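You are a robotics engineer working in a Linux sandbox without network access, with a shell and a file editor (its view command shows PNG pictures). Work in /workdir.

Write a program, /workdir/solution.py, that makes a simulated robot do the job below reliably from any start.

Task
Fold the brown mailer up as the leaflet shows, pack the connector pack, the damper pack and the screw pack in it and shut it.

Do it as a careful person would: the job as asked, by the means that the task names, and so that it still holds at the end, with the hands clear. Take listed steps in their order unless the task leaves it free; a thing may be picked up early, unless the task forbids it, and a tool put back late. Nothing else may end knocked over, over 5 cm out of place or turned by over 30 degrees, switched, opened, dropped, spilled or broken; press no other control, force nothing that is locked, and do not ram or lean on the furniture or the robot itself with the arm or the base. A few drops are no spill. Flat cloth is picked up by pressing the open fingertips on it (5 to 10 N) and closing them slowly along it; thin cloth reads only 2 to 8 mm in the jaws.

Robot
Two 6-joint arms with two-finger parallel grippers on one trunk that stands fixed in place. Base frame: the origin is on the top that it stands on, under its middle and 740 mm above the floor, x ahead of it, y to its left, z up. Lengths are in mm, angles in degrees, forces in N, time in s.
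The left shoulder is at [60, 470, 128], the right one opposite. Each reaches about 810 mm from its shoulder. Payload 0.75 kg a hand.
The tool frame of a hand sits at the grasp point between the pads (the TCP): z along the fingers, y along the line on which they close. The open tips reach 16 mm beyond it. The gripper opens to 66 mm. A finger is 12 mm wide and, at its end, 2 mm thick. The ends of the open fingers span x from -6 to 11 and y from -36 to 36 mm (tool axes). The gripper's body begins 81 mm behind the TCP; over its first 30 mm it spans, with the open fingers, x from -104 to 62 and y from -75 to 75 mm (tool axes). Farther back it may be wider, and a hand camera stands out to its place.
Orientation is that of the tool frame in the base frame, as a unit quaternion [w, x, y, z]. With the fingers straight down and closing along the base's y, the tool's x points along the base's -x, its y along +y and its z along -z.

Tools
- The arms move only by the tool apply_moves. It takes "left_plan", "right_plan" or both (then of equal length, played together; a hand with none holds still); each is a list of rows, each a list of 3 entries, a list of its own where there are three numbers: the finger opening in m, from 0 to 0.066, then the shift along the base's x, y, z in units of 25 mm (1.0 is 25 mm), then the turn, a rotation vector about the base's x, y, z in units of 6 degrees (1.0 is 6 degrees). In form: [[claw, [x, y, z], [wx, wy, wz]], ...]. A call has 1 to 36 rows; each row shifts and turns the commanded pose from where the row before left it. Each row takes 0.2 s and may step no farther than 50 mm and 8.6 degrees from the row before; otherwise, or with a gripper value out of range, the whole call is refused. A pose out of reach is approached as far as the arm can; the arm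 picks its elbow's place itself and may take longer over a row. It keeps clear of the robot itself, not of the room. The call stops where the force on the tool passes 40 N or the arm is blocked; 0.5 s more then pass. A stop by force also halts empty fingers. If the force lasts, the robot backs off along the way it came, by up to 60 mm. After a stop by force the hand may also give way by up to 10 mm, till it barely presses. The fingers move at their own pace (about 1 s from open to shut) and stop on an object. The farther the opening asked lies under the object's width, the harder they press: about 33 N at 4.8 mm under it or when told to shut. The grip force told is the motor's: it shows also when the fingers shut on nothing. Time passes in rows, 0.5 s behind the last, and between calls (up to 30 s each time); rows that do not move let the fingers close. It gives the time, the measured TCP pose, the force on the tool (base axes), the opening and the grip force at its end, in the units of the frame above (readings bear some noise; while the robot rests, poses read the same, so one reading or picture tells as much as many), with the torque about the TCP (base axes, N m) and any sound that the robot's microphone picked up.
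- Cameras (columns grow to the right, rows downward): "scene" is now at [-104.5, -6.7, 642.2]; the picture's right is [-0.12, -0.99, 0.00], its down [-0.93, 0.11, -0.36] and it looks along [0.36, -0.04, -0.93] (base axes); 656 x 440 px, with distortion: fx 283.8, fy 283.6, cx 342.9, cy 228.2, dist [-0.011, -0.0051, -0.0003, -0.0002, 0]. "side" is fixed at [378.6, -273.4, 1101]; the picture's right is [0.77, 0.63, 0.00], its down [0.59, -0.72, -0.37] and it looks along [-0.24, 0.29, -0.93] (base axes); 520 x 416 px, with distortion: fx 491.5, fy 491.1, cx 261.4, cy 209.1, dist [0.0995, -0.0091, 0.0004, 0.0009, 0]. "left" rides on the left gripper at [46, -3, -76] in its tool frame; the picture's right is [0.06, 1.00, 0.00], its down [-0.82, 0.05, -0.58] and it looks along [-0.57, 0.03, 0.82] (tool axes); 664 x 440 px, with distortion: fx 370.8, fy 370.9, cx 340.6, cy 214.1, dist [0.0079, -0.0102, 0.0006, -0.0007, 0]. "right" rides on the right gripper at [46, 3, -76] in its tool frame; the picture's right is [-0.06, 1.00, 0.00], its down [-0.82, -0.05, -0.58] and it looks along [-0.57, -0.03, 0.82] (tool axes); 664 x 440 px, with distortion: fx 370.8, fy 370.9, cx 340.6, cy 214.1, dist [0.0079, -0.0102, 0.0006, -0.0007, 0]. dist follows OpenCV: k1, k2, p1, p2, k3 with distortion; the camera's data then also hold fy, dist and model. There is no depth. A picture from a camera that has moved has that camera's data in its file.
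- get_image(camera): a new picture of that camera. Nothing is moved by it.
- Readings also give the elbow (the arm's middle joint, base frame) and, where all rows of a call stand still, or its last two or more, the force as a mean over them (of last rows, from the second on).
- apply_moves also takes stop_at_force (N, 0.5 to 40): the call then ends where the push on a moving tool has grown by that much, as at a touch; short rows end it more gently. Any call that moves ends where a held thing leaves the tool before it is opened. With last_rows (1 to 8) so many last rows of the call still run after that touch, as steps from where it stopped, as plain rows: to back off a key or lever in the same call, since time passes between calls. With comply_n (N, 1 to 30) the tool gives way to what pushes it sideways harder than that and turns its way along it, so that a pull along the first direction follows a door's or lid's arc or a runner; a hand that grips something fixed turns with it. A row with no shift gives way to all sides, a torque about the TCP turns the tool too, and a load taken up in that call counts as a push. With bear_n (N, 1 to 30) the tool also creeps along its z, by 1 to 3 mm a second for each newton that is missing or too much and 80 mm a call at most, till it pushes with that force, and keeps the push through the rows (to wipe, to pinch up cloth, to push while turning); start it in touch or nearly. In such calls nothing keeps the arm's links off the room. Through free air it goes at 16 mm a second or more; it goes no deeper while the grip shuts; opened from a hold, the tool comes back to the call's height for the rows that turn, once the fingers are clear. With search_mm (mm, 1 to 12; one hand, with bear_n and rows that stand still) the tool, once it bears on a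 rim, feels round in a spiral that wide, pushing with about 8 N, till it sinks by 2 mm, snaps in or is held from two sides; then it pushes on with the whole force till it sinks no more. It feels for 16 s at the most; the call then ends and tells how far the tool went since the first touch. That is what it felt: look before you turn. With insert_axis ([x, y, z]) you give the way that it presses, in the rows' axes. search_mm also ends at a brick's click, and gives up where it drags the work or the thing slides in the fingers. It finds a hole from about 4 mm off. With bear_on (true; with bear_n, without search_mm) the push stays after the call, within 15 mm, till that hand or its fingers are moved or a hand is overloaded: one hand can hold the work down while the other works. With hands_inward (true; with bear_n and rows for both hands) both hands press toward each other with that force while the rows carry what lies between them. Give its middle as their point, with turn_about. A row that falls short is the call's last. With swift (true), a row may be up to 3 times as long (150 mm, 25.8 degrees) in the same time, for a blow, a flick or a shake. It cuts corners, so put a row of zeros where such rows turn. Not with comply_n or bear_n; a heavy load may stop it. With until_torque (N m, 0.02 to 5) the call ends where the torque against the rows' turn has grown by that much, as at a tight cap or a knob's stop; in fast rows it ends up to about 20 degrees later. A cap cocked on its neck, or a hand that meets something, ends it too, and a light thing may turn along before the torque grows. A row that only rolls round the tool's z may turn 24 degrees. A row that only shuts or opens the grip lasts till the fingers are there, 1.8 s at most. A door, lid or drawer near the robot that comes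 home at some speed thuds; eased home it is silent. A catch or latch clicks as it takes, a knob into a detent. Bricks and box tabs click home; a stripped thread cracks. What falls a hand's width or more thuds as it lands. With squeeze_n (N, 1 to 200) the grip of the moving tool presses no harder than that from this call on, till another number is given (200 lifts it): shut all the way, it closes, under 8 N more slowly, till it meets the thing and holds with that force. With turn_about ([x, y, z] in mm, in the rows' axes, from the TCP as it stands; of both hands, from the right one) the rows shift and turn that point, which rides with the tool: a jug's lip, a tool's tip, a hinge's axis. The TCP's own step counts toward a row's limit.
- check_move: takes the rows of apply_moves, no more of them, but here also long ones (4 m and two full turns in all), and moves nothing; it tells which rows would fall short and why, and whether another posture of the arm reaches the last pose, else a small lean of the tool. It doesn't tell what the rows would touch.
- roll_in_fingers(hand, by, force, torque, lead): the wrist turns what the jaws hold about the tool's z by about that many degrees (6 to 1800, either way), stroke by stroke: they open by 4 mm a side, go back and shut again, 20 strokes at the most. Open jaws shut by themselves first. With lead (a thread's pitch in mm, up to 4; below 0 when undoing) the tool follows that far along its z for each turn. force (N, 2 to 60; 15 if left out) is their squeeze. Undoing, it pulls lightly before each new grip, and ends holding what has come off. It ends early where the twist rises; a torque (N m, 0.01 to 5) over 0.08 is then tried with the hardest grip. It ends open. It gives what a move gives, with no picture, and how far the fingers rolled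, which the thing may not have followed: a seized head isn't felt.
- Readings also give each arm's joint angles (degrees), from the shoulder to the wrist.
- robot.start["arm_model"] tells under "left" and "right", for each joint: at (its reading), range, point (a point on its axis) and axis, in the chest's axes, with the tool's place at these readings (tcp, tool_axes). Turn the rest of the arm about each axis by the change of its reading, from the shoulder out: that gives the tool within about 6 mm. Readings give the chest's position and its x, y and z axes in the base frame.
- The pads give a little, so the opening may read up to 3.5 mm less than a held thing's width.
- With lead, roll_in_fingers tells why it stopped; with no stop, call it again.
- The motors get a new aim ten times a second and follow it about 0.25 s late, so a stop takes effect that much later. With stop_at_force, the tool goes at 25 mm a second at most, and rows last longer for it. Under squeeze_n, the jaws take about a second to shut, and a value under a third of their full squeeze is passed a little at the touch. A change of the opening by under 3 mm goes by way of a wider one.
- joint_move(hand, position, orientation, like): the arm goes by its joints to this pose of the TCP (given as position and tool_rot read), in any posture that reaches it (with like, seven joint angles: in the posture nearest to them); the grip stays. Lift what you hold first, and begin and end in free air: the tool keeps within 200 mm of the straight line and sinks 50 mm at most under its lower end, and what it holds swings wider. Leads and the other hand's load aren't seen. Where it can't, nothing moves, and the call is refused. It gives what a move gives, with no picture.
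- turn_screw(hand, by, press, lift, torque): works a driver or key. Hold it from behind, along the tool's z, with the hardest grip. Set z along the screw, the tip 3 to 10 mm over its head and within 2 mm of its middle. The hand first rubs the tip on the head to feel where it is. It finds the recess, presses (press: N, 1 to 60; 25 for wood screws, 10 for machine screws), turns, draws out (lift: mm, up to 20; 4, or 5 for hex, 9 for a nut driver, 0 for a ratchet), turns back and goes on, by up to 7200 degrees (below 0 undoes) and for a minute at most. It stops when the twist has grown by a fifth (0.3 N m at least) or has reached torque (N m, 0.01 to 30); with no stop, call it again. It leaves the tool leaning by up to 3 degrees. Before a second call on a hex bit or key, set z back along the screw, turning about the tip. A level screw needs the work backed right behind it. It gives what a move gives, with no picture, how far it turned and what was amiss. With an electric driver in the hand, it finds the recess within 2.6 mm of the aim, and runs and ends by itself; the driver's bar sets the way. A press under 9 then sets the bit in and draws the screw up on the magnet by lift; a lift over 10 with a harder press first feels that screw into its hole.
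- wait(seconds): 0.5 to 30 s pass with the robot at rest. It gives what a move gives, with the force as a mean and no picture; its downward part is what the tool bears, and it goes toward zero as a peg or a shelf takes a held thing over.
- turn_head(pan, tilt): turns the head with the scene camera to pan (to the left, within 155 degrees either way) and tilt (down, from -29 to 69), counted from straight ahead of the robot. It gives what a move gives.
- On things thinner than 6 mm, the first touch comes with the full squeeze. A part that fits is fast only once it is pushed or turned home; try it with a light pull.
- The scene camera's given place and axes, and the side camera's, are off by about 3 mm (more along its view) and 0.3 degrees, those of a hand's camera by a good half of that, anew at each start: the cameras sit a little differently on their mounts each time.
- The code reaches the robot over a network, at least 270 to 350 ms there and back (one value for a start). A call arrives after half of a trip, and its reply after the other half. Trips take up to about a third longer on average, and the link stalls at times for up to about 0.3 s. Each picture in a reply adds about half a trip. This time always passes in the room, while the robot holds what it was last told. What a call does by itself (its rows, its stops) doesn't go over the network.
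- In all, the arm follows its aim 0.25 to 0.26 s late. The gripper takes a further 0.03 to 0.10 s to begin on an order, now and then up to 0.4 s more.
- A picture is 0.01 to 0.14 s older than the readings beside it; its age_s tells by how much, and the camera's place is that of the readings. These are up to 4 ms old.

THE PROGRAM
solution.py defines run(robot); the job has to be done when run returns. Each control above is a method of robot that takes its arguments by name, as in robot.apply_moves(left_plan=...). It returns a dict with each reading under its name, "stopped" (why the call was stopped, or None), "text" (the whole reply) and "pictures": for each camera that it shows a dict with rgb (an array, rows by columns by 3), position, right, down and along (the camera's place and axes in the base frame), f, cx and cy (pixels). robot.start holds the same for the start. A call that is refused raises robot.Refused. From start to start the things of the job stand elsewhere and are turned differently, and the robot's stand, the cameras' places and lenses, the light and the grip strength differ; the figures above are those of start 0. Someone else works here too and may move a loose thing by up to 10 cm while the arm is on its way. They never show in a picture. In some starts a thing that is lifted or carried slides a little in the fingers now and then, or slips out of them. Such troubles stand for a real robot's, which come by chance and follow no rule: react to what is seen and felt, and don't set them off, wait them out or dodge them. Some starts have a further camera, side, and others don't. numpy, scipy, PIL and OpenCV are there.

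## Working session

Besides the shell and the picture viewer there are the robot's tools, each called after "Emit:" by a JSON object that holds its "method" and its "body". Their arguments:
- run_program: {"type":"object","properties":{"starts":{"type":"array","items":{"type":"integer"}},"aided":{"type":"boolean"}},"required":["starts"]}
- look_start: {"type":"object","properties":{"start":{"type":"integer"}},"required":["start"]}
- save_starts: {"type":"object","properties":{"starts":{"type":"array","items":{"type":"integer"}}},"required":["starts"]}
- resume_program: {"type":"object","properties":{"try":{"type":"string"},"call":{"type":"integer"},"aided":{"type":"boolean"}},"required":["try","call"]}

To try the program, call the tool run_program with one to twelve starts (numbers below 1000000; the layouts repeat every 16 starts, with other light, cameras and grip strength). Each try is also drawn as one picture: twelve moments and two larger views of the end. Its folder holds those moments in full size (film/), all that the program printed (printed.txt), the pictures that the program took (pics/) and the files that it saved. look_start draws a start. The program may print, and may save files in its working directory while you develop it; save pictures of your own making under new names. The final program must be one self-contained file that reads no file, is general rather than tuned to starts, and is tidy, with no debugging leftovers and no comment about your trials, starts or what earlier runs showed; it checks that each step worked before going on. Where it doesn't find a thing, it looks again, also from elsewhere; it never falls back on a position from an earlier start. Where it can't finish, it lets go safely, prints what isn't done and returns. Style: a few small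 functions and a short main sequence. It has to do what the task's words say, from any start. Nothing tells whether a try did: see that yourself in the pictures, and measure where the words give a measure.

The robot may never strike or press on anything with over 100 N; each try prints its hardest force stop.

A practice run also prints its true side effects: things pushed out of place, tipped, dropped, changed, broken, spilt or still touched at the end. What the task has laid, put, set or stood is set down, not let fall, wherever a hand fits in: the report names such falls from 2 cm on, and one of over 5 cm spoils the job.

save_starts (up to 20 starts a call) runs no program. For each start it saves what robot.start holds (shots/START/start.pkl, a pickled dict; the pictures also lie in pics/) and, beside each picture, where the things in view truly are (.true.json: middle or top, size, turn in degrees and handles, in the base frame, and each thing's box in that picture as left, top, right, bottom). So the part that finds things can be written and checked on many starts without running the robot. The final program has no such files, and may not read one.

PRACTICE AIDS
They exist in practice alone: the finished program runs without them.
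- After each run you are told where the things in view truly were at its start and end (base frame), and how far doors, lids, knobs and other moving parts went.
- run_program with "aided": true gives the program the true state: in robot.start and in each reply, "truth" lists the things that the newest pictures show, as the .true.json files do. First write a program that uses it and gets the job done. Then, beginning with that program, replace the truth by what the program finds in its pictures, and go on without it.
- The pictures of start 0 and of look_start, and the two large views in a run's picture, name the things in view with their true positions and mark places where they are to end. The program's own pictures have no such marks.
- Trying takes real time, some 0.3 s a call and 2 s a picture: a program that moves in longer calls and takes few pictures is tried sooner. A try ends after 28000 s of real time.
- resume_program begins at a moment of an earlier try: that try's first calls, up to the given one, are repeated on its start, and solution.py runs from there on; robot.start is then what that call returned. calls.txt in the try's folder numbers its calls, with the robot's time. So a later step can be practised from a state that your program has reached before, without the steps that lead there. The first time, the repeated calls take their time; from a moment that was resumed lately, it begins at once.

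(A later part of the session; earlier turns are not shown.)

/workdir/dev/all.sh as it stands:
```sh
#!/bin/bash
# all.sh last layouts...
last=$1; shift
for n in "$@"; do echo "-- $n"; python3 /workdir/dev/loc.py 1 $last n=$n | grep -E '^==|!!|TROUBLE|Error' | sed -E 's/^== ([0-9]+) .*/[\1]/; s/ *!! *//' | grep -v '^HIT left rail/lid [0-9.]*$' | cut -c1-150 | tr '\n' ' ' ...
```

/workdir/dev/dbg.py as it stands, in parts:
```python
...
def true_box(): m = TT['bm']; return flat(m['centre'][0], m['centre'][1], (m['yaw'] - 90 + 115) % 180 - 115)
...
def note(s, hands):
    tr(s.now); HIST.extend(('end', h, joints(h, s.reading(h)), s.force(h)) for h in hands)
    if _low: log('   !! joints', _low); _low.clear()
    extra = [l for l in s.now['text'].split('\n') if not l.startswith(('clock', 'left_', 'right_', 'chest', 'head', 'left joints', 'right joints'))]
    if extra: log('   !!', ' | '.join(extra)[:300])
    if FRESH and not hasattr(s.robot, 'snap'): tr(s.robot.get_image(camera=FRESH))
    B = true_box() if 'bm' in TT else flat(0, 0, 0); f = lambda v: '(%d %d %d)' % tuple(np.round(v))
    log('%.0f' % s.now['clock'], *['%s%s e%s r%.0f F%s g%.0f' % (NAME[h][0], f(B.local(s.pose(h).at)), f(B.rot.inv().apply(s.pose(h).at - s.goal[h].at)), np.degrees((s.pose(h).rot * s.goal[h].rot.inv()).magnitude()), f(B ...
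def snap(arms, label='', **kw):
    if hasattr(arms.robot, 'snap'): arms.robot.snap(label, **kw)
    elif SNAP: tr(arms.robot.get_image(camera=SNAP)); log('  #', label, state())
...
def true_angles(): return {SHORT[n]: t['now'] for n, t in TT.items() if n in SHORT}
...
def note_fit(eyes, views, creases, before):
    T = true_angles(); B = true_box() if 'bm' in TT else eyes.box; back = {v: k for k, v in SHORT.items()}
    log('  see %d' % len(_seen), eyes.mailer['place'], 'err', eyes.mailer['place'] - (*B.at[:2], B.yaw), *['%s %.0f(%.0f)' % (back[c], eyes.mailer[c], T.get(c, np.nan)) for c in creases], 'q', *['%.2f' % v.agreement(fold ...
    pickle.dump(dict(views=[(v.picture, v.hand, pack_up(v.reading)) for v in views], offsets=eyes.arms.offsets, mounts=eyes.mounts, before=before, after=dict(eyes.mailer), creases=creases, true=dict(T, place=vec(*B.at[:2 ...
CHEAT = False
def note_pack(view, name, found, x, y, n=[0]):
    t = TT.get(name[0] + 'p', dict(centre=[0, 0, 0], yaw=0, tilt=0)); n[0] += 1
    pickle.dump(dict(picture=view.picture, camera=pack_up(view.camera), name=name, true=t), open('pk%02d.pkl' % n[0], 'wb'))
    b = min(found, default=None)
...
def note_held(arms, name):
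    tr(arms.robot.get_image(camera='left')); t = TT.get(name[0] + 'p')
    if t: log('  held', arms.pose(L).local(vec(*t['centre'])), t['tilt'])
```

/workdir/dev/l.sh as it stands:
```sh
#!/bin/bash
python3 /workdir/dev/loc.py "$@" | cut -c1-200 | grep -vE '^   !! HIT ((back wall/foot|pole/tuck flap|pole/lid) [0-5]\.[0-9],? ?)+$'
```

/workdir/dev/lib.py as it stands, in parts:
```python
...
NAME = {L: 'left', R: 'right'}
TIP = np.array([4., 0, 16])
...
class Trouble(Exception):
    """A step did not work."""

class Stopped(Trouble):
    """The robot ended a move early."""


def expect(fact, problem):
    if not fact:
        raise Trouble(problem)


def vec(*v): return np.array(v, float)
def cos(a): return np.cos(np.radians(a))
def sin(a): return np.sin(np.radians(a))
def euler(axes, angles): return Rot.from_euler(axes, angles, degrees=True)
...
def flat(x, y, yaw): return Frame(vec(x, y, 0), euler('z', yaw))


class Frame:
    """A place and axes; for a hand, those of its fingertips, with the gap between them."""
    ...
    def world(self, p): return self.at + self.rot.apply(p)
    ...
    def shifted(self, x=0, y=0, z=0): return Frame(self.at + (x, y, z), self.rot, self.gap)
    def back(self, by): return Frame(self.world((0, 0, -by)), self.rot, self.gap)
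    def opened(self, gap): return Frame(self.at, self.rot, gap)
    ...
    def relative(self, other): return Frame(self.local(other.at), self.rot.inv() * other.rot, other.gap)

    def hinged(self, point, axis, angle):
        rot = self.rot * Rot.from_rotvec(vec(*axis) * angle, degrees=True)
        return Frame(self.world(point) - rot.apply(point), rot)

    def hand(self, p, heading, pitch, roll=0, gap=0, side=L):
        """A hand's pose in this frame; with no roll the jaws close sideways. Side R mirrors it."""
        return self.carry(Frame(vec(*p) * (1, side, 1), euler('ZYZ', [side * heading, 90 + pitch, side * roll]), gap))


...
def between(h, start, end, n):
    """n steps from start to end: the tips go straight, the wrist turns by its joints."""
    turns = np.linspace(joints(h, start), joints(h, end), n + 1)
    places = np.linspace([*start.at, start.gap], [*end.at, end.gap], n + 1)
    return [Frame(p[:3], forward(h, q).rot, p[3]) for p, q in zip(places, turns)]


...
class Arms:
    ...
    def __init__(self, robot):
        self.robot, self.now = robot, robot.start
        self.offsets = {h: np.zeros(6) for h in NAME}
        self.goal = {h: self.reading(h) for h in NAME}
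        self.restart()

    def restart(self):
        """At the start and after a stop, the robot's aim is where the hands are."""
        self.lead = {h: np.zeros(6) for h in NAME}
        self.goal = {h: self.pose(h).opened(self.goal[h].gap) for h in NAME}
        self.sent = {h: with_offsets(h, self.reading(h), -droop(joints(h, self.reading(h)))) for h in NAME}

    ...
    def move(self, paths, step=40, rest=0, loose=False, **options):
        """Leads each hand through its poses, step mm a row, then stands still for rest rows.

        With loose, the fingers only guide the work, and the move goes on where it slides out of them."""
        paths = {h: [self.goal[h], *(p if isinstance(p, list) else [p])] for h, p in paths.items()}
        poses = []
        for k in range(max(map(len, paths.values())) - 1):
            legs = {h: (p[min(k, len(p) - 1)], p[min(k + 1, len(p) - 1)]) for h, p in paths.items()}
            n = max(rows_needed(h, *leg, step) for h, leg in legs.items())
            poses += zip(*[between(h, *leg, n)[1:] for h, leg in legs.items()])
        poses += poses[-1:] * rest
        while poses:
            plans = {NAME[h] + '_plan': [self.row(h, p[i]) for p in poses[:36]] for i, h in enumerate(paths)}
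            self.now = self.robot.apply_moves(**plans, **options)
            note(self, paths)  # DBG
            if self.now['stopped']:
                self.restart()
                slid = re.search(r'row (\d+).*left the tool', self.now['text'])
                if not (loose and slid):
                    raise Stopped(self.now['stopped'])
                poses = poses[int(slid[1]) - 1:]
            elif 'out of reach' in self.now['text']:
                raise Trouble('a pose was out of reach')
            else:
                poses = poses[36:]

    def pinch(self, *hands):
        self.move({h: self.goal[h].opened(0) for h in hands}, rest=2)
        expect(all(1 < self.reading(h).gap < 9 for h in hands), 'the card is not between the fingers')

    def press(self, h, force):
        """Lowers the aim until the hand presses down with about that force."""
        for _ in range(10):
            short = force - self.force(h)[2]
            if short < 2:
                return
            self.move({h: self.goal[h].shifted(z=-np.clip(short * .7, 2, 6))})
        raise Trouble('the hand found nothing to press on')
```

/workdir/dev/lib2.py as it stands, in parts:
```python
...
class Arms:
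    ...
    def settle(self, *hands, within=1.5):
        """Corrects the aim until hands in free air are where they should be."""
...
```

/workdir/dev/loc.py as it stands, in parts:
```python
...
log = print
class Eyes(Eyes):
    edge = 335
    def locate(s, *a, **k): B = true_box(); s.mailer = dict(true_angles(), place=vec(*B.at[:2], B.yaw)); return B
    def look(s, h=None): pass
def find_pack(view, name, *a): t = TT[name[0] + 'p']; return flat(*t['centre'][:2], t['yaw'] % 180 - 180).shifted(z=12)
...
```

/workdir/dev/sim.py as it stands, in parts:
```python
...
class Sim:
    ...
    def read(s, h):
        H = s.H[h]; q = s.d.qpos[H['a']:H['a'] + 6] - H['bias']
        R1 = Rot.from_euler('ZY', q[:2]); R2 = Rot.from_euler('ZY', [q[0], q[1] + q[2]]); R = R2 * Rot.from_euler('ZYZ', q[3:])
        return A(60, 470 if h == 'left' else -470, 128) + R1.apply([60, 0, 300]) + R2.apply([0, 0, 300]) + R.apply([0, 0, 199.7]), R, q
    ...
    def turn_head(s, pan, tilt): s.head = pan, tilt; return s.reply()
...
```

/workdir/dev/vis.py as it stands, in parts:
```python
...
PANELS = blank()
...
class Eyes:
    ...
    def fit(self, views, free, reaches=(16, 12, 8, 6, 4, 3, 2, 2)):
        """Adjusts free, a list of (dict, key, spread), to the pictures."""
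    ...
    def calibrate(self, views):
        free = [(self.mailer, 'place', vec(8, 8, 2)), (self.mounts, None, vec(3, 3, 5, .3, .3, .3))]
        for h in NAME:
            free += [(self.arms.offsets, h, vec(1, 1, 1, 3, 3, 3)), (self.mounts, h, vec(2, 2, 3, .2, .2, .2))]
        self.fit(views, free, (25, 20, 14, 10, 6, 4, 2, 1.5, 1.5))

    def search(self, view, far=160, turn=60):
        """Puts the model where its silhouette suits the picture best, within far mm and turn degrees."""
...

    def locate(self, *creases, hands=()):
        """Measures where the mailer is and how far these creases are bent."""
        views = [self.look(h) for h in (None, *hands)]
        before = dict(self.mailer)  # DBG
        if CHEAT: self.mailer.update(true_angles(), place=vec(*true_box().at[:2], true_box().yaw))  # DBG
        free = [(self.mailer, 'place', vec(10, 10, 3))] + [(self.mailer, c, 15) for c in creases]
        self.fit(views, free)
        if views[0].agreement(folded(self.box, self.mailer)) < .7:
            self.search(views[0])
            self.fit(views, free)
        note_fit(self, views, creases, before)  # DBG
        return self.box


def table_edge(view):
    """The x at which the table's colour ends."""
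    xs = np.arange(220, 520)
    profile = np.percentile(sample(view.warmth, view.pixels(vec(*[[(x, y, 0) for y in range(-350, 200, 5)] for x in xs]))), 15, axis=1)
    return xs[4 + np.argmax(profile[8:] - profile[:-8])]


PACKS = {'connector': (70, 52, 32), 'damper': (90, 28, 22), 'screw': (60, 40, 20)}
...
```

```bash
cd /workdir/runs; awk '/== 13/,/pack 13/' 037_start2/log.txt | grep -E "box=|pack|lid=|==" | cut -c1-130 | sed 's/Lbe=90.*Rwt=..//'; grep -n "HAND\b" ../dev/sim.py | head -3 | cut -c1-700
```

```text
== 13 stand_at_pole call 150  bw=88 fw=87 lid=-12 tf=57 box=2
324 l(58 57 34) e(0 -2 0) r0 F(0 -1 -1) g2 | box=272,-7,2/26/0
327 l(58 55 33) e(2 -2 0) r1 F(2 -4 1) g2 | lid=-14 box=125,-13,2/1/0
328 l(57 56 33) e(1 -3 6) r1 F(1 3 9) g2 | box=124,-14,2/0/0
== 14 packconnector call 154  bw=88 fw=87 lid=-14 tf=57 box=1
  pack 1 connector scene true 116,256,28/106/0 fit 1.6 floor 12 err -3 -4 1
  pack 2 connector left true 116,256,28/106/0 fit 5.2 floor 12 err -7 -3 1
  pack 3 connector left true 116,256,28/106/0 fit 4.3 floor 12 err -7 -3 1
356 l(-8 -46 25) e(-1 -2 0) r1 F(0 2 1) g57 | box=125,-18,2/-1/0
  pack 4 connector left true 119,-63,19/-180/0 fit 8.5 floor 12 err -1 0 0
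== 15 packdamper call 171  bw=88 fw=87 lid=-14 tf=57 box=125,
  pack 5 damper scene true 191,279,23/111/0 fit 2.5 floor 1 err 2 2 0
  pack 6 damper left true 191,279,23/111/0 fit 2.7 floor 12 err -4 -1 1
  pack 7 damper left true 191,279,23/111/0 fit 3.4 floor 12 err -5 -1 0
  pack 8 damper left true 120,-12,14/179/0 fit 4.4 floor 1 err -4 -2 -0
== 16 packscrew call 188  bw=88 fw=87 lid=-14 tf=57 box=125,-
  pack 9 screw scene true 40,232,22/101/0 fit 2.0 floor 12 err -2 -3 0
  pack 10 screw left true 40,232,22/101/0 fit 4.6 floor 12 err -6 -3 0
400 l(-147 267 56) e(-1 -3 1) r1 F(-1 1 4) g66 | Llw=-8 lid=-30 box=131,-35,3/-9/2
  pack 11 screw left true 91,249,22/100/0 None
403 l(125 315 170) e(1 -2 0) r0 F(-3 1 -2) g0 | Llw=-1 box=128,-34,2/-9/0
  pack 12 screw scene true 91,249,22/100/0 fit 2.4 floor 12 err -3 -4 -0
  pack 13 screw left true 91,249,22/100/0 fit 4.2 floor 12 err -6 -2 1
27:HAND = {'rail': boxv(-20, 26, -75, 75, -105, -78), 'lump': boxv(-104, -20, -26, 26, -135, -82), 'cam': boxv(26, 62, -20, 20, -104, -72), 'motor': boxv(-25, 25, -35, 35, -205, -105)}
84:            W += ''.join(G(n, v) for n, v in HAND.items())
```

```bash
cd /workdir/dev && cp steps.py steps4.py && python3 - <<'E'
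s=open('lib.py').read()
s=s.replace("""            if self.now['stopped']:
                self.restart()
                slid = re.search(r'row (\\d+).*left the tool', self.now['text'])
                if not (loose and slid):
                    raise Stopped(self.now['stopped'])
                poses = poses[int(slid[1]) - 1:]
            elif 'out of reach' in self.now['text']:
                raise Trouble('a pose was out of reach')
            else:
""","""            self.clicks += self.now['text'].count('click')
            if self.now['stopped'] or 'out of reach' in self.now['text']:
                self.restart()
                slid = re.search(r'row (\\d+).*left the tool', self.now['text'])
                expect(loose and slid, self.now['stopped'] or 'a pose is out of reach')
                poses = poses[int(slid[1]) - 1:]
            else:
""")
s=s.replace('''class Stopped(Trouble):
    """The robot ended a move early."""


''','')
s=s.replace("self.robot, self.now = robot, robot.start","self.robot, self.now, self.clicks = robot, robot.start, 0")
s=s.replace("""        paths = {h: [self.goal[h], *(p if isinstance(p, list) else [p])] for h, p in paths.items()}
""","""        moved = list(paths)  # DBG
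        paths = {h: [self.goal[h], *np.ravel(paths.get(h, []))] for h in NAME}
""").replace("note(self, paths)","note(self, moved)")
s=s.replace("""    def pinch(""",'''    def settle(self, h):
        """Gives the robot the hand's aim outright, which clears what stops have added to it."""
        aim = self.sent[h]
        self.now = self.robot.joint_move(hand=NAME[h], position=aim.world(-TIP).tolist(), orientation=np.roll(aim.rot.as_quat(), 1).tolist(),
                                         like=self.now[NAME[h] + '_joint angles'])

    def pinch(''')
s=s.replace("np.clip(short * .7, 2, 6)","np.clip(short * .4, 2, 5)")
open('lib.py','w').write(s)

s=open('vis.py').read()
s=s.replace("def locate(self, *creases, hands=()):","def locate(self, hands, *creases):")
s=s.replace("        if CHEAT: self.mailer.update(true_angles(), place=vec(*true_box().at[:2], true_box().yaw))  # DBG\n","")
open('vis.py','w').write(s)
s=open('dbg.py').read()
s=s.replace("""_seen.append(0)
""","""_seen.append(0)
    if CHEAT:
        for c in creases:
            if abs(eyes.mailer[c] - T[c]) > 10: eyes.mailer[c] = T[c]; log('   !! cheat', back[c])
""")
open('dbg.py','w').write(s)
E
cat > steps.py <<'E'


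TABLE = flat(0, 0, 0)
PACKING_PLACE = flat(190, 10, 35)
def front(box, angle): return box.hinged((59.2, 0, 1.5), (0, -1, 0), angle)
def rear(box, angle): return box.hinged((-59.2, 0, 1.5), (0, 1, 0), angle)
def lid_at(box, angle): return box.carry(Frame(vec(-59.2, 0, 64.3), euler('y', angle)))
def glide(box, goal, n=4): return [flat(*p) for p in np.linspace([*box.at[:2], box.yaw], [*goal.at[:2], goal.yaw], n + 1)[1:]]
def aside(h): return TABLE.hand((300, 260, 170), -75, 65, -30, 66, h)
def wall_grip(box, h, angle, gap=0): return front(box, angle).hand((90, 58, 1.5), 204, 0, -90, gap, h)

def survey(arms, eyes):
    arms.robot.turn_head(pan=0, tilt=63)
    arms.move({h: aside(h) for h in NAME}, rest=1)
    views = [eyes.look(h) for h in (None, L, R)]
    eyes.search(views[0])
    eyes.fit(views[:1], [(eyes.mailer, 'place', vec(10, 10, 3))])
    over = flat(*eyes.box.at[:2], 0)
    for pose in (((40, 120, 160), -90, 25, -130), ((-30, 100, 110), -90, 55, -90), ((-30, 90, 130), -90, 90, -90),
                 ((0, 150, 120), -90, 90, 0), ((120, 100, 100), -135, 70, 0)):
        arms.move({h: over.hand(*pose, 66, h) for h in NAME}, rest=1)
        views += [eyes.look(h) for h in NAME]
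    eyes.calibrate(views)
    eyes.edge = table_edge(views[0])
    note_fit(eyes, views, (), {}); log(eyes.edge, arms.offsets)  # DBG

def tow_to_edge(arms, eyes):
    for _ in range(4):
        box = eyes.box
        way = (eyes.edge + 4, -190) - box.world((59, -30, 0))[:2]
        if abs(way[0]) < 12 and abs(way[1]) < 45:
            return
        pin = TABLE.hand(box.world((20, 0, 3)), 70, 80, 0)
        arms.move({R: [pin.shifted(z=70), pin.shifted(z=10), pin.shifted(z=-3)], L: aside(L)})
        stroke = way * (1.05 + 14 / np.linalg.norm(way))
        parts = int(np.linalg.norm(stroke) / 45) + 1
        for _ in range(parts):
            arms.press(R, 8)
            arms.move({R: arms.goal[R].shifted(*stroke / parts)}, step=8)
        here = Frame(arms.pose(R).at, pin.rot)
        arms.move({R: [here, here.shifted(z=30), aside(R)]})
        eyes.mailer['place'] += (*way, 0)
        eyes.locate(NAME)
    raise Trouble('tow')

def raise_front_wall(arms, eyes):
    box, goal = eyes.box, flat(295, -200, -15)
    grip = TABLE.hand((92, -75, 1.5), 135, 0, 90)
    shut, pin = front(box, 35).carry(grip), TABLE.hand(box.world((0, 10, 3)), -70, 48)
    def near(x, z): return shut.shifted(*box.rot.apply((x, 0, z))).opened(66)
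    arms.move({R: [near(10, 50), near(32, 25), near(32, -10)], L: [pin.shifted(z=70), pin.shifted(z=12), pin.shifted(z=-6)]})
    arms.press(L, 10)
    arms.move({R: [near(-10, -10), shut]}, step=15)
    arms.pinch(R)
    arms.move({R: [front(b, a).carry(grip) for b, a in zip([box] + glide(box, goal), (60, 70, 80, 90, 102))], L: [pin.shifted(z=50), aside(L)]})
    arms.move({R: [front(goal, a).carry(grip) for a in (80, 60)]})
    free = arms.goal[R].opened(26)
    arms.move({R: [free, free.back(40).shifted(z=50), aside(R)]})
    eyes.mailer.update(front=50, place=vec(*goal.at[:2], goal.yaw))
    eyes.locate(NAME, 'front')

def take_front_wall(arms, eyes, h):
    def grip(angle, gap=0): return wall_grip(eyes.box, h, angle, gap)
    ready = grip(min(eyes.mailer['front'], 88), 40)
    arms.move({h: [grip(88, 40).back(130), ready.back(55)]})
    arms.move({h: [ready.opened(24), ready.opened(0), ready.opened(0), grip(88)]}, step=20)
    arms.pinch(h)
    eyes.mailer['front'] = 88

def carry(arms, eyes, h, *goals):
    """The hand that grips the mailer slides it through the goals."""
    arms.move({h: arms.goal[h].shifted(z=arms.pose(h).at[2] + 1 - arms.goal[h].at[2])})
    grip = eyes.box.relative(arms.goal[h])
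    way = [eyes.box] + [b for start, goal in zip((eyes.box, *goals), goals) for b in glide(start, goal)]
    arms.move({h: [b.carry(grip) for b in way]})
    eyes.mailer['place'] = vec(*way[-1].at[:2], way[-1].yaw)

def park(arms, eyes, h, *goals):
    carry(arms, eyes, h, *goals)
    arms.press(h, 10)
    snap(arms, 'parked', el=40, dist=800)

def let_go(arms, h):
    free = Frame(arms.pose(h).at, arms.goal[h].rot)
    arms.move({h: [free, free.opened(24), free.opened(24).back(70), aside(h)]})

def raise_back_wall(arms, eyes):
    take_front_wall(arms, eyes, R)
    carry(arms, eyes, R, flat(295, -210, -60), flat(eyes.edge - 46, -150, -90))
    arms.move({R: [wall_grip(eyes.box, R, a) for a in (105, 120, 138, 138, 120, 100, 78)]})
    free = arms.goal[R].opened(24)
    arms.move({R: [free, free.back(70), eyes.box.hand((90, 0, 150), 180, 60, 90)]})
    eyes.mailer['front'] = 67
    box = eyes.locate([L], 'front')
    hold, steep = box.hand((18, 10, 4), 180, 60, 90), box.hand((5, 10, 20), 180, 72, 90)
    def push(angle, r, y=10, swing=0, off=2): return box.hand(rear(TABLE, angle).world((-59.2 - r, y, -off)), -swing, np.interp(angle, [0, 30, 70, 110, 165], [30, 15, 15, 22, 38]))
    under = push(0, 222, 66, 20, 20)
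    arms.move({R: [steep.shifted(z=80), steep, hold.shifted(z=15)], L: [under.shifted(y=25, z=110), under.shifted(y=25), under]})
    arms.move({R: hold.shifted(z=-8)}, step=10)
    arms.press(R, 18)
    arms.move({L: [push(*p) for p in ((8, 220, 66, 20), (20, 215, 60, 20), (35, 205, 50, 20), (50, 190, 40, 15), (65, 170, 25, 10), (75, 120, 10, 10), (75, 50, 10, 10))]}, step=25)
    arms.move({L: [push(a, 50) for a in (120, 135, 145, 152)]}, step=6, rest=2)
    arms.move({L: [push(a, 52, off=6) for a in (150, 125, 100, 75)]}, step=20)
    arms.move({R: [hold.shifted(z=5), hold.back(20).shifted(z=20), hold.back(70).shifted(z=30), hold.back(140), aside(R)], L: [push(70, 70, off=70), push(70, 70, 150, 20, 100), aside(L)]})
    eyes.mailer.update(back=65, lid=-13)
    eyes.locate(NAME, 'front', 'back', 'lid')

def fold_ear(arms, box, h, end):
    def push(angle, off=7, z=24):
        p = (end * (59.2 - 42 * sin(angle) + off * cos(angle)), 95 + 42 * cos(angle) + off * sin(angle) / 3, z)
        return box.hand(p, -90 + end * np.interp(angle, [-20, 45, 120, 160], [-25, 0, 0, 12]), 38, -90, side=h)
    arms.move({h: [push(-20, 22).back(20).shifted(z=60), push(-20, 22).back(20), push(-20, 22)]})
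    arms.move({h: [push(a) for a in (*range(-10, 160, 20), 165)]}, step=10)
    arms.move({h: [push(a) for a in (140, 115, 90)] + [push(90).back(100), aside(h)]}, step=20)

def ears(arms, eyes, h):
    take_front_wall(arms, eyes, -h)
    for ear, end, y in (('front ear', 1, -70), ('back ear', -1, -70 - 45 * h)):
        park(arms, eyes, -h, flat(240, y, -25 * h))
        fold_ear(arms, eyes.locate([h], 'back', 'lid'), h, end)
        eyes.mailer[ear, h] = 80
    eyes.mailer['back'] -= 10 * (h == L)

def over_side(box, h, y, z, pitch, gap=0):
    """A pose beside the side wall, with the upper fingertip at (y, z)."""
    p = np.interp(y, [110, 200], [10, 25]), y + gap / 2 * sin(pitch), z - gap / 2 * cos(pitch)
    return box.hand(p, -90, pitch, -90, gap, h)

def under_flap(box, h, angle, pitch=0): return over_side(box, h, 98.2 + 105 * cos(angle - 2), 1.5 + 105 * sin(angle - 2), pitch or 10 + angle / 4)

def raise_side(arms, eyes, h):
    park(arms, eyes, -h, flat(eyes.edge - 58, -60, -25 * h))
    box = eyes.locate([h], 'back', 'lid')
    arms.move({h: [over_side(box, h, *p) for p in ((265, 110, 30), (265, 40, 15), (255, -25, 10), (205, -25, 10))]})
    arms.move({h: [under_flap(box, h, a) for a in (0, 15, 30, 45, 60, 75, 90, 96)]}, step=15)

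def square_at_pole(arms, eyes):
    box, outward = eyes.box, flat(0, 0, -40)
    arms.move({L: [under_flap(box, L, a) for a in (75, 55, 40)] + [over_side(box, L, 230, 110, 30), aside(L)]}, step=25)
    carry(arms, eyes, R, *[outward.carry(flat(x, y, 0)) for x, y in ((245, -55), (185, 35), (120, -5), (100, -10))])
    arms.move({R: Frame(arms.pose(R).at + outward.world((2, 0, 0)), arms.goal[R].rot)})
    arms.press(R, 12)
    eyes.mailer.update({'place': vec(83, -76, -43), 'back': 87, 'lid': -13, ('outer', L): 42})
    box = eyes.locate([L], 'back', 'lid', ('outer', L))
    arms.move({L: [over_side(box, L, 235, 130, 35), over_side(box, L, 228, 50, 30)]})
    arms.move({L: [under_flap(box, L, a, 30) for a in (30, 45, 60, 75, 90)]}, step=15)

def roll_side(arms, eyes, h):
    box, clicks = eyes.box, arms.clicks
    def roll(b):
        r, pitch = np.interp(b, [90, 150], [35, 57]), np.interp(b, [0, 90, 140], [35, 52, 90])
        y, z = 98.2 - 6.8 * sin(min(b, 90)) - (r - 3) * sin(b) + 2 * cos(b), 64.7 + 6.8 * cos(min(b, 90)) + r * cos(b) + 2 * sin(b)
        return over_side(box, h, y, z, pitch, 58 if b < 90 else (103 - y) / sin(pitch))
    for b in ((20, 45, 70, 90), (110, 130, 150), (160,), (170, 180)):
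        arms.move({h: [roll(x) for x in b]}, step=8, loose=True)
    arms.move({h: arms.goal[h].opened(0)}, rest=3, loose=True)
    free = arms.goal[h].opened(26)
    top = box.hand((5, 93, 66), -90, 90, -90, 0, h)
    arms.move({h: [free, free.back(75), top.shifted(z=15)]}, loose=True)
    arms.move({h: top.shifted(z=-4)}, step=8)
    arms.press(h, 20)
    arms.move({h: [top.shifted(z=25), aside(h)]})
    expect(arms.clicks > clicks, 'the tabs did not click home')
    eyes.mailer.update({(name, h): 90 for name in ('front ear', 'back ear', 'outer', 'top', 'inner')}, back=88)

def set_down(arms, eyes, h):
    park(arms, eyes, -h, flat(240, -20, 10) if h == L else PACKING_PLACE)
    let_go(arms, -h)
    for k in NAME: arms.settle(k)
    eyes.locate(NAME, 'lid')

def pack_grip(name, place, spare): return place.hand((0, 0, PACKS[name][2] - 12), 180, 80, 180, PACKS[name][1] + spare)
def over_pack(name, place, height): return pack_grip(name, place, 40).shifted(*place.rot.apply((-25, 0, height))).opened(66)

def pick_pack(arms, eyes, name):
    place = None
    for _ in range(8):
        if not place:
            arms.move({L: aside(L)})
            place, height = find_pack(eyes.look(), name, 140, 200, 300), 90
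            expect(place, 'the pack is not to be seen')
            arms.move({L: over_pack(name, place, 120)})
        arms.move({L: over_pack(name, place, height)}, rest=1)
        guess, place = place, find_pack(eyes.look(L), name, *place.at[:2], 90)
        if place and height < 40 and np.linalg.norm(place.at - guess.at) < 5:
            grip = pack_grip(name, place, 12)
            arms.move({L: [grip.shifted(z=22), grip]}, step=10, stop_at_force=12)
            arms.move({L: grip.opened(0)}, rest=2)
            expect(abs(arms.pose(L).gap - PACKS[name][1]) < 5, 'the fingers missed the pack')
            return
        height = 35
    raise Trouble('the pack was not found')

SLOTS = {'connector': (-51, -8), 'damper': (6, -8), 'screw': (54, 8)}
def pack(arms, eyes, name):
    pick_pack(arms, eyes, name)
    box, (y, lean) = eyes.locate([R], 'lid'), SLOTS[name]
    slot = box.carry(Frame(vec(-3, y, 5), euler('x', lean)))
    down, free = pack_grip(name, slot, 0).opened(0), pack_grip(name, slot, 5)
    arms.move({L: [arms.goal[L].shifted(z=80), down.shifted(*box.rot.apply((60, 100 - y, 90))), down.shifted(*box.rot.apply((20, 0, 85))), down.shifted(z=70)]})
    note_held(arms, name)  # DBG
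    arms.move({L: down}, step=10)
    arms.move({L: free}, rest=2)
    above = box.hand((10, y / 2, 95), 180, 55, 180, 66)
    arms.move({L: [free.shifted(z=60), above]}, step=20, rest=1)
    find_pack(eyes.look(L), name, *slot.at[:2], 90)
    arms.move({L: [above.back(50), aside(L)]})

def bend_tuck(arms, eyes):
    eyes.locate(NAME, 'lid')
    take_front_wall(arms, eyes, L)
    park(arms, eyes, L, flat(*TUCK_PLACE))
    box, lean = eyes.locate([R], 'lid', 'tuck'), eyes.mailer['lid']
    def grip(lid, tuck, gap=0): return lid_at(box, lid).hinged((0, 0, 113), (0, 1, 0), tuck).hand((0, 60, 143), -90, 30, 0, gap, R)
    ready = grip(lean, eyes.mailer['tuck'], 60)
    arms.move({R: [ready.back(110), ready.back(40)]})
    arms.move({R: ready}, step=15)
    arms.pinch(R)
    arms.move({R: [grip(lean, a) for a in (20, 40, 60, 80, 100, 122)]})
    arms.move({R: [grip(lean, a) for a in (100, 80, 60)]})
    free = arms.goal[R].opened(40)
    arms.move({R: [free, free.back(110), aside(R)]})
    eyes.mailer['tuck'] = 57
TUCK_PLACE = (240, -5, 27)

def stand_at_pole(arms, eyes):
    park(arms, eyes, L, flat(180, -16, 0), flat(122, -16, 0))
    let_go(arms, L)

def wings_in(arms, eyes):
    box, lean = eyes.locate(NAME, 'lid', 'tuck'), eyes.mailer['lid']
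    def grip(h, lid, wing, gap=0, box=box): return lid_at(box, lid).hinged((0, 87 * h, 0), (0, 0, -h), wing).hand((0, 117, 58), -90, 46, 0, gap, h)
    ready = {h: grip(h, lean, 0, 50) for h in NAME}
    arms.move({h: [ready[h].shifted(90, 35 * h, 48), ready[h].shifted(-10, 5 * h, 48)] for h in NAME})
    arms.move({h: [ready[h], ready[h].opened(5)] for h in NAME}, step=15, rest=2)
    arms.move({h: [grip(h, lean, a, 5 * (a < 50)) for a in (5, 10, 15, 20, 30, 45, 50, 70, 92)] for h in NAME}, loose=True)
    arms.pinch(L, R)
    arms.move({h: [grip(h, a, 92) for a in (0, 10, 20, 30, 38)] + [grip(h, 38, 92, box=flat(107, -14, 0))] for h in NAME}, step=10)
    eyes.mailer.update({'place': vec(111, -14, 0), 'lid': 38, ('wing', L): 90, ('wing', R): 90})
    snap(arms, 'in', az=box.yaw + 70, el=20)

def leave_wing(arms, h):
    free = arms.goal[h].opened(18)
    arms.move({h: free}, rest=2)
    arms.move({h: [free.back(58), aside(h)]})

def shut_lid(arms, eyes):
    leave_wing(arms, L)
    box = eyes.locate([L], 'lid', 'tuck')
    def astride(lid, pitch, gap, z): return lid_at(box, lid).hand((-2 + gap / 2 * sin(pitch), 15, z + gap / 2 * cos(pitch)), 0, pitch, 90, gap)
    start = astride(38, 36, 58, 88)
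    arms.move({L: [start.back(70).shifted(y=100, z=30), start.back(70)]})
    arms.move({L: start}, step=10)
    snap(arms, 'start', az=box.yaw + 80, el=10)
    leave_wing(arms, R)
    for p in ((44, 51, 47, 86), (50, 66, 36, 82), (56, 66, 36, 82), (62, 66, 36, 82), (69, 66, 36, 82), (73, 32, 46, 86), (82, 20, 55, 88), (92, 10, 60, 88)):
        arms.move({L: astride(*p)}, step=8, loose=True)
        snap(arms, 'tuck', az=box.yaw - 80, el=10)
    arms.press(L, 10)
    arms.move({L: [arms.goal[L].shifted(z=50), aside(L)]}, step=20)
    eyes.mailer.update(dict.fromkeys(PANELS, 90))
    eyes.locate(NAME, 'lid')
    snap(arms, 'end', az=box.yaw - 40, el=25)

def side(f, h):
    g = lambda arms, eyes: f(arms, eyes, h)
    g.__name__ = f.__name__ + NAME.get(h, h)
    return g

STEPS = [survey, tow_to_edge, raise_front_wall, raise_back_wall, side(ears, L), side(raise_side, L), square_at_pole, side(roll_side, L), side(set_down, L),
         side(ears, R), side(raise_side, R), side(roll_side, R), side(set_down, R), *[side(pack, n) for n in PACKS], bend_tuck, stand_at_pole, wings_in, shut_lid]
E
python3 - <<'E'
s=open('loc.py').read()
s=s.replace("class Eyes(Eyes):","Arms.settle = lambda s, h: None\nclass Eyes(Eyes):")
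open('loc.py','w').write(s)
E
(./all.sh 19 2 > /tmp/a.txt &  ./all.sh 19 15 > /tmp/b.txt; wait); cat /tmp/a.txt /tmp/b.txt
```

```text
-- 2
[1] [2] [3] HIT right rail/lid 3.4 HIT right rail/lid 1.6, left lump/tuck flap 0.1 HIT left lump/tuck flap 0.2 [4] [5] [6] [7] sound: a click [8] [9] [10] [11] sound: a click [12] [13] [14] [15] [16] TROUBLE the card is not between the fingers == end Lbe=90 Lfe=90 Liw=90 Low=89 Lwt=90 Rbe=90 Rfe=90 Riw=90 Row=90 Rwt=90 bw=84 fw=89 lid=-16 tf=-2 box=235,-6,3/26/2 
-- 15
[1] [2] [3] HIT right rail/lid 2.9 HIT right rail/lid 1.7, left lump/tuck flap 0.2 HIT left lump/tuck flap 0.2 [4] joints {-1: array([ 52.5,  -7.9, 143.9, -30. ,  13.6,  84.5])} [5] [6] [7] sound: a click [8] [9] HIT right cam/left lid wing 0.4 [10] [11] sound: a click [12] [13] [14] [15] [16] [17] [18] joints {1: array([-82.2, -28.3, 138.1,  20.6,  24.7,  -1.5])} [19] HIT back wall/foot 9.7, right lump/tuck flap 12.3 HIT right lump/tuck flap 4.1 HIT right lump/tuck flap 4.9 HIT right lump/tuck flap 1.8 HIT base/connector pack 20.0, connector pack/left lid wing 19.9 HIT base/connector pack 27.8, connector pack/left lid wing 38.3 HIT base/connector pack 9.2, connector pack/left lid wing 15.2 == end Lbe=90 Lfe=90 Liw=90 Llw=88 Low=89 Lwt=90 Rbe=99 Rfe=99 Riw=92 Rlw=97 Row=84 Rwt=92 bw=92 fw=83 lid=78 tf=59 box=110,-12,1/2/0 
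```

```bash
cd /workdir/dev && ./l.sh 1 16 n=2 | awk '/== 16/,0' | cut -c1-150
```

```text
== 16 bend_tuck Lbe=90 Lfe=90 Liw=90 Low=89 Lwt=90 Rbe=90 Rfe=90 Riw=90 Row=90 Rwt=90 bw=83 fw=83 lid=-24 box=190,13,1/36/0
336 l(69 81 82) e(0 0 0) r0 F(-1 1 3) g40 | 
339 l(61 56 35) e(1 -2 3) r0 F(4 5 4) g2 | fw=87 box=190,13,2/36/0
340 l(61 56 35) e(1 -2 2) r0 F(3 5 8) g2 | box=190,13,1/36/0
341 l(60 57 35) e(0 -1 0) r0 F(0 -2 -3) g2 | box=190,13,2/36/0
343 l(61 58 35) e(-4 1 -1) r0 F(-2 4 0) g2 | box=234,-5,1/26/0
344 l(60 57 34) e(-3 0 3) r0 F(-2 8 12) g2 | box=235,-5,1/26/0
348 r(-123 -95 214) e(0 -1 0) r0 F(-1 -3 3) g60 | 
349 r(-115 -60 196) e(0 0 0) r0 F(-3 -3 1) g60 | 
352 r(-113 -59 195) e(2 1 -1) r0 F(2 0 1) g0 | fw=89 lid=-16 tf=-2 box=235,-6,3/26/2
TROUBLE the card is not between the fingers
== end Lbe=90 Lfe=90 Liw=90 Low=89 Lwt=90 Rbe=90 Rfe=90 Riw=90 Row=90 Rwt=90 bw=84 fw=89 lid=-16 tf=-2 box=235,-6,3/26/2
```

```bash
cd /workdir/dev && sed -i 's/flat(\*TUCK_PLACE)/flat(265, -10, 25)/; /^TUCK_PLACE/d' steps.py && ./l.sh 1 19 n=15 | awk '/== 16/,0' | cut -c1-150| sed 's/Lbe=90.*Rwt=..//'
```

```text
== 16 bend_tuck  bw=83 fw=83 lid=-22 box=190,12,1/35/0
342 l(69 81 82) e(0 0 0) r0 F(-2 1 3) g40 | 
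344 l(61 57 34) e(1 -1 2) r1 F(5 5 6) g2 | fw=87
346 l(61 56 34) e(0 -2 2) r0 F(3 4 7) g2 | 
347 l(61 57 35) e(0 -1 -1) r0 F(0 -2 -4) g2 | box=190,12,2/35/0
349 l(60 57 34) e(-4 1 -1) r1 F(-3 4 0) g2 | box=259,-10,2/24/0
350 l(61 57 34) e(-4 0 3) r1 F(-2 6 11) g2 | box=259,-10,1/24/0
353 r(-118 -95 216) e(0 0 0) r0 F(-1 -2 3) g60 | 
355 r(-110 -60 198) e(0 0 0) r0 F(-3 -3 1) g60 | 
357 r(-109 -58 197) e(2 1 -1) r0 F(-3 -3 -3) g1 | fw=90 lid=-15 tf=-2 box=260,-11,4/24/2
362 r(-70 -59 171) e(1 -3 7) r1 F(0 -2 6) g2 | fw=87 lid=-6 tf=114 box=261,-13,1/24/0
364 r(-86 -54 190) e(1 -1 -3) r1 F(2 -2 0) g1 | fw=91 lid=-11 tf=53 box=267,-13,7/25/4
369 r(-75 -239 170) e(0 0 0) r0 F(4 -1 2) g66 | fw=88 lid=-15 box=267,-12,2/25/0
== 17 stand_at_pole  bw=84 fw=88 lid=-15 tf=53 box=267,-12,2/25/0
370 l(61 56 34) e(1 -2 -1) r0 F(0 0 -2) g2 | box=265,-10,2/25/0
372 l(60 56 35) e(4 1 0) r1 F(4 -3 -2) g2 | lid=-18 box=133,-16,2/2/0
373 l(62 55 34) e(4 1 3) r1 F(2 4 13) g2 | box=131,-16,1/2/0
376 l(174 273 170) e(0 0 0) r0 F(1 -2 -3) g66 | fw=83 box=131,-16,1/1/0
== 18 wings_in  bw=83 fw=83 lid=-18 tf=53 box=131,-16,1/1/0
   !! joints {1: array([-81.5, -28.7, 138.5,  19.1,  24.2,   1.4])}
380 l(-87 122 167) e(0 0 0) r0 F(3 3 0) g50 r(-87 -122 167) e(0 0 0) r0 F(4 -3 0) g50 | 
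383 l(-80 118 117) e(-1 1 -2) r0 F(-2 1 2) g5 r(-79 -118 117) e(0 -1 -2) r0 F(-1 -2 3) g5 | bw=86 lid=-13 box=132,-16,1/1/0
387 l(-50 86 128) e(0 0 -1) r0 F(0 6 -2) g2 r(-50 -86 128) e(1 0 0) r0 F(-1 -5 -2) g2 | Llw=91 Rlw=91 box=132,-16,3/1/1
388 l(-50 86 128) e(0 0 -1) r0 F(0 4 -1) g2 r(-50 -86 128) e(0 0 -1) r0 F(-1 -4 -1) g2 | box=132,-16,2/1/1
392 l(0 86 90) e(3 0 -1) r1 F(4 -1 -3) g2 r(0 -87 91) e(3 -1 -1) r1 F(4 1 -1) g2 | bw=90 lid=38 box=110,-14,2/0/1
== 19 shut_lid  bw=90 fw=83 lid=38 tf=53 box=110,-14,2/0/1
393 l(-4 86 92) e(-1 0 0) r0 F(1 -2 -1) g18 | Llw=87 box=109,-14,2/-1/0
   !! HIT back wall/foot 7.3, right lump/tuck flap 9.9
398 l(192 267 170) e(0 0 0) r0 F(3 -3 1) g66 | bw=92 lid=47 tf=41 box=112,-11,3/1/1
   !! HIT right lump/tuck flap 11.9
402 l(3 16 210) e(1 0 0) r0 F(0 7 -2) g58 | tf=39 box=112,-12,2/1/0
   !! HIT right lump/tuck flap 12.3
404 l(22 16 145) e(0 0 2) r0 F(0 -1 2) g58 | 
   !! HIT right lump/tuck flap 4.7
406 r(-8 -87 95) e(-2 1 3) r0 F(0 1 0) g18 | Rlw=88 tf=42 box=112,-12,1/1/0
411 r(183 -251 170) e(0 0 0) r0 F(3 3 1) g66 | 
412 l(25 16 128) e(2 0 3) r0 F(0 0 4) g47 | lid=51 tf=65 box=111,-12,1/1/0
414 l(34 15 114) e(13 0 4) r2 F(4 -2 5) g36 | lid=59 tf=88 box=110,-12,1/2/0
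415 l(37 15 109) e(12 0 6) r2 F(3 2 6) g36 | lid=63 tf=90
416 l(41 15 104) e(12 -1 11) r2 F(4 1 10) g36 | 
418 l(46 14 98) e(15 -1 15) r3 F(5 -1 13) g36 | 
419 l(52 14 96) e(5 -1 10) r1 F(2 -1 10) g46 | bw=90 lid=68 tf=61
   !! HIT base/connector pack 12.3, connector pack/left lid wing 13.4
421 l(58 14 89) e(1 -1 16) r2 F(0 2 13) g55 | bw=92 lid=70
   !! HIT base/connector pack 19.4, connector pack/left lid wing 29.3
422 l(61 13 87) e(1 -2 30) r2 F(2 6 33) g60 | 
   !! HIT base/connector pack 19.5, connector pack/left lid wing 29.3
427 l(199 265 170) e(0 0 0) r0 F(2 -3 1) g66 | 
== end  bw=92 fw=83 lid=70 tf=60 box=110,-12,1/2/0
```

```bash
cd /workdir/dev && sed -i 's/arms.move({h: \[free.back(58), aside(h)\]})/arms.move({h: [free.back(58), aside(h).opened(0), aside(h)]})/' steps.py && ./l.sh 19 19 | cut -c1-150| sed 's/Lbe=90.*Rwt=..//'; grep -n "PACKS" sim.py | cut -c1-330 | tail -n +2
```

```text
== 19 shut_lid  bw=90 fw=83 lid=38 tf=53 box=110,-14,2/0/1
393 l(-4 86 92) e(-1 0 0) r0 F(1 -2 -1) g18 | Llw=87 box=109,-14,2/-1/0
   !! HIT back wall/foot 7.3, right lump/tuck flap 15.5
400 l(198 264 170) e(0 1 0) r0 F(2 -2 0) g66 | bw=92 lid=48 tf=39 box=111,-10,3/2/1
   !! HIT right lump/tuck flap 11.9
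403 l(2 17 210) e(1 0 0) r0 F(0 6 -3) g58 | box=112,-12,2/1/0
   !! HIT right lump/tuck flap 5.1
405 l(20 18 145) e(0 0 2) r0 F(0 -2 1) g58 | 
   !! HIT right lump/tuck flap 4.5
407 r(-8 -87 95) e(-2 1 3) r0 F(0 0 1) g18 | Rlw=88 tf=42 box=112,-12,1/1/0
413 r(184 -252 170) e(0 -1 0) r0 F(2 1 0) g66 | 
415 l(24 17 128) e(2 -1 3) r1 F(1 0 4) g47 | lid=51 tf=65
416 l(34 17 115) e(15 0 4) r2 F(4 -1 5) g36 | lid=60 tf=87 box=110,-12,1/2/0
417 l(36 17 110) e(12 0 7) r2 F(3 2 6) g36 | lid=63 tf=90
419 l(40 16 106) e(13 -1 12) r2 F(4 1 11) g36 | bw=90
420 l(46 16 99) e(15 -1 16) r3 F(5 0 14) g36 | 
   !! HIT connector pack/left lid wing 7.3
422 l(51 15 96) e(6 -1 11) r1 F(3 0 11) g46 | lid=67 tf=61
   !! HIT base/connector pack 18.3, connector pack/left lid wing 29.0
423 l(55 15 94) e(0 -2 22) r2 F(1 4 26) g55 | 
   !! HIT base/connector pack 30.6, connector pack/left lid wing 47.5
425 l(58 15 93) e(-1 -2 36) r3 F(1 8 39) g61 | 
   !! HIT base/connector pack 30.7, connector pack/left lid wing 47.9
429 l(199 265 170) e(0 0 0) r0 F(3 -3 1) g66 | 
== end  bw=90 fw=83 lid=67 tf=60 box=110,-12,1/2/0
71:        for i, (n, (sz, col)) in enumerate(PACKS.items()):
134:            if max(m.geom_contype[g]) > 1 or any(m.geom(j).name in ('foot', 'pole') for j in g) or sorted(m.geom(j).name in s.P for j in g) == [0, 1] and any(m.geom(j).name in ['parts board', *PACKS] for j in g):
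148:        for n in ['base', 'parts board'] + list(PACKS):
157:        bad = ['%s/%s %.1f' % (*k, v) for k, v in s.hits.items() if v > (.05 if 'left ' in k[0] or 'right ' in k[0] else 6) and ('finger' not in k[0] or 'finger' in k[1] or k[1] not in s.P and k[1] not in PACKS)]
```

View /workdir/m0.png

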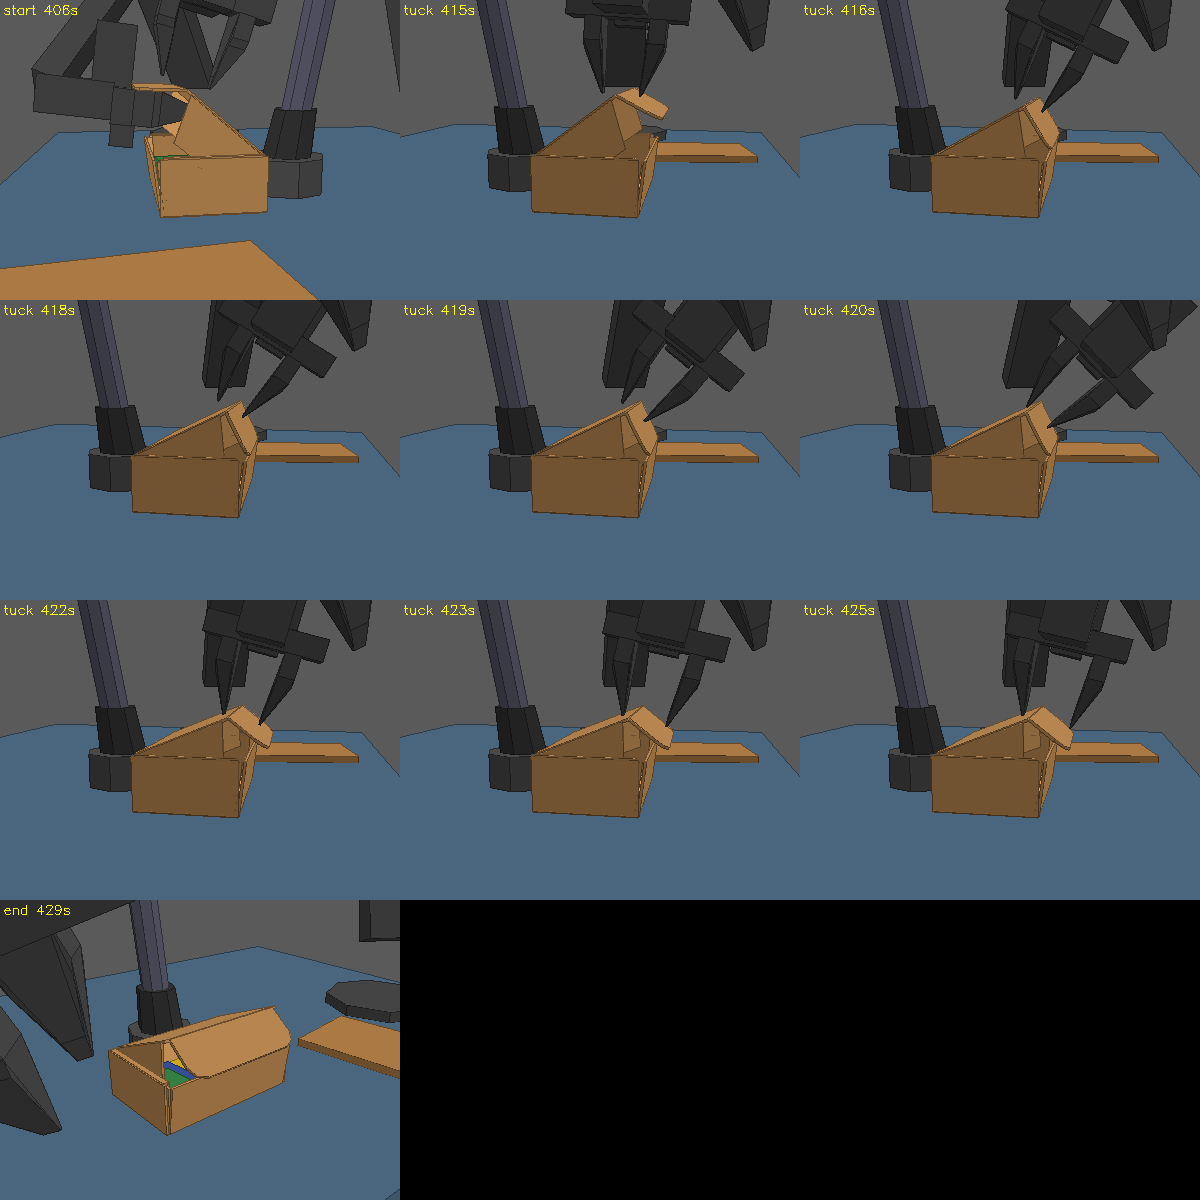

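```bash
cd /workdir/dev && cp steps.py /tmp/steps.bak && python3 - <<'E'
s=open('steps.py').read()
s=s.replace("    arms.move({h: [free.back(58), aside(h).opened(0), aside(h)]})","""    for p in [free, free.back(58)] + between(h, free.back(58), aside(h), 16)[1:5]: arms.move({h: p}); snap(arms, az=85, el=15, dist=450)
    raise Trouble""")
open('steps.py','w').write(s)
E
./l.sh 19 19 | cut -c1-150| sed 's/Lbe=90.*Rwt=..//'; cp /tmp/steps.bak steps.py; sed -n 71,74p sim.py | cut -c1-400
```

```text
== 19 shut_lid  bw=90 fw=83 lid=38 tf=53 box=110,-14,2/0/1
393 l(-4 86 92) e(-1 0 0) r0 F(1 -2 -1) g18 | Llw=87 box=109,-14,2/-1/0
   !! HIT back wall/foot 7.3
394 l(-4 86 93) e(-1 0 1) r0 F(1 -1 -2) g18 | Rlw=93 bw=92
396 l(54 84 100) e(0 0 0) r0 F(-4 4 0) g18 | box=110,-14,2/0/0
397 l(63 95 104) e(0 0 0) r0 F(2 -4 -1) g21 | Rlw=90 lid=43 box=110,-13,2/0/0
398 l(73 103 109) e(0 0 0) r0 F(2 -5 0) g24 | lid=48 tf=41 box=112,-11,3/2/1
   !! HIT right lump/tuck flap 5.1
399 l(82 113 113) e(0 0 0) r0 F(2 -4 -1) g27 | box=112,-10,3/2/1
   !! HIT right lump/tuck flap 3.7
401 l(90 127 117) e(0 0 0) r0 F(2 -4 0) g30 | box=113,-12,2/2/0
TROUBLE 
== end  bw=92 fw=83 lid=48 tf=40 box=113,-12,2/2/0
        for i, (n, (sz, col)) in enumerate(PACKS.items()):
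            a = np.radians(board[2]); c = A(board[0] + (i - 1) * 79 * np.sin(a), board[1] - (i - 1) * 79 * np.cos(a), 12 + sz[2] / 2); e = A(*sz) / 2
            W += '<body name="%s" pos="%s" euler="0 0 %g"><freejoint/>%s</body>' % (n, S(c / 1000), a, geom(n, boxv(-e[0], e[0], -e[1], e[1], -e[2], e[2]), col, 'mass=".05"', True))
        act = ''; dark = (.16, .16, .16); eq = ''
```

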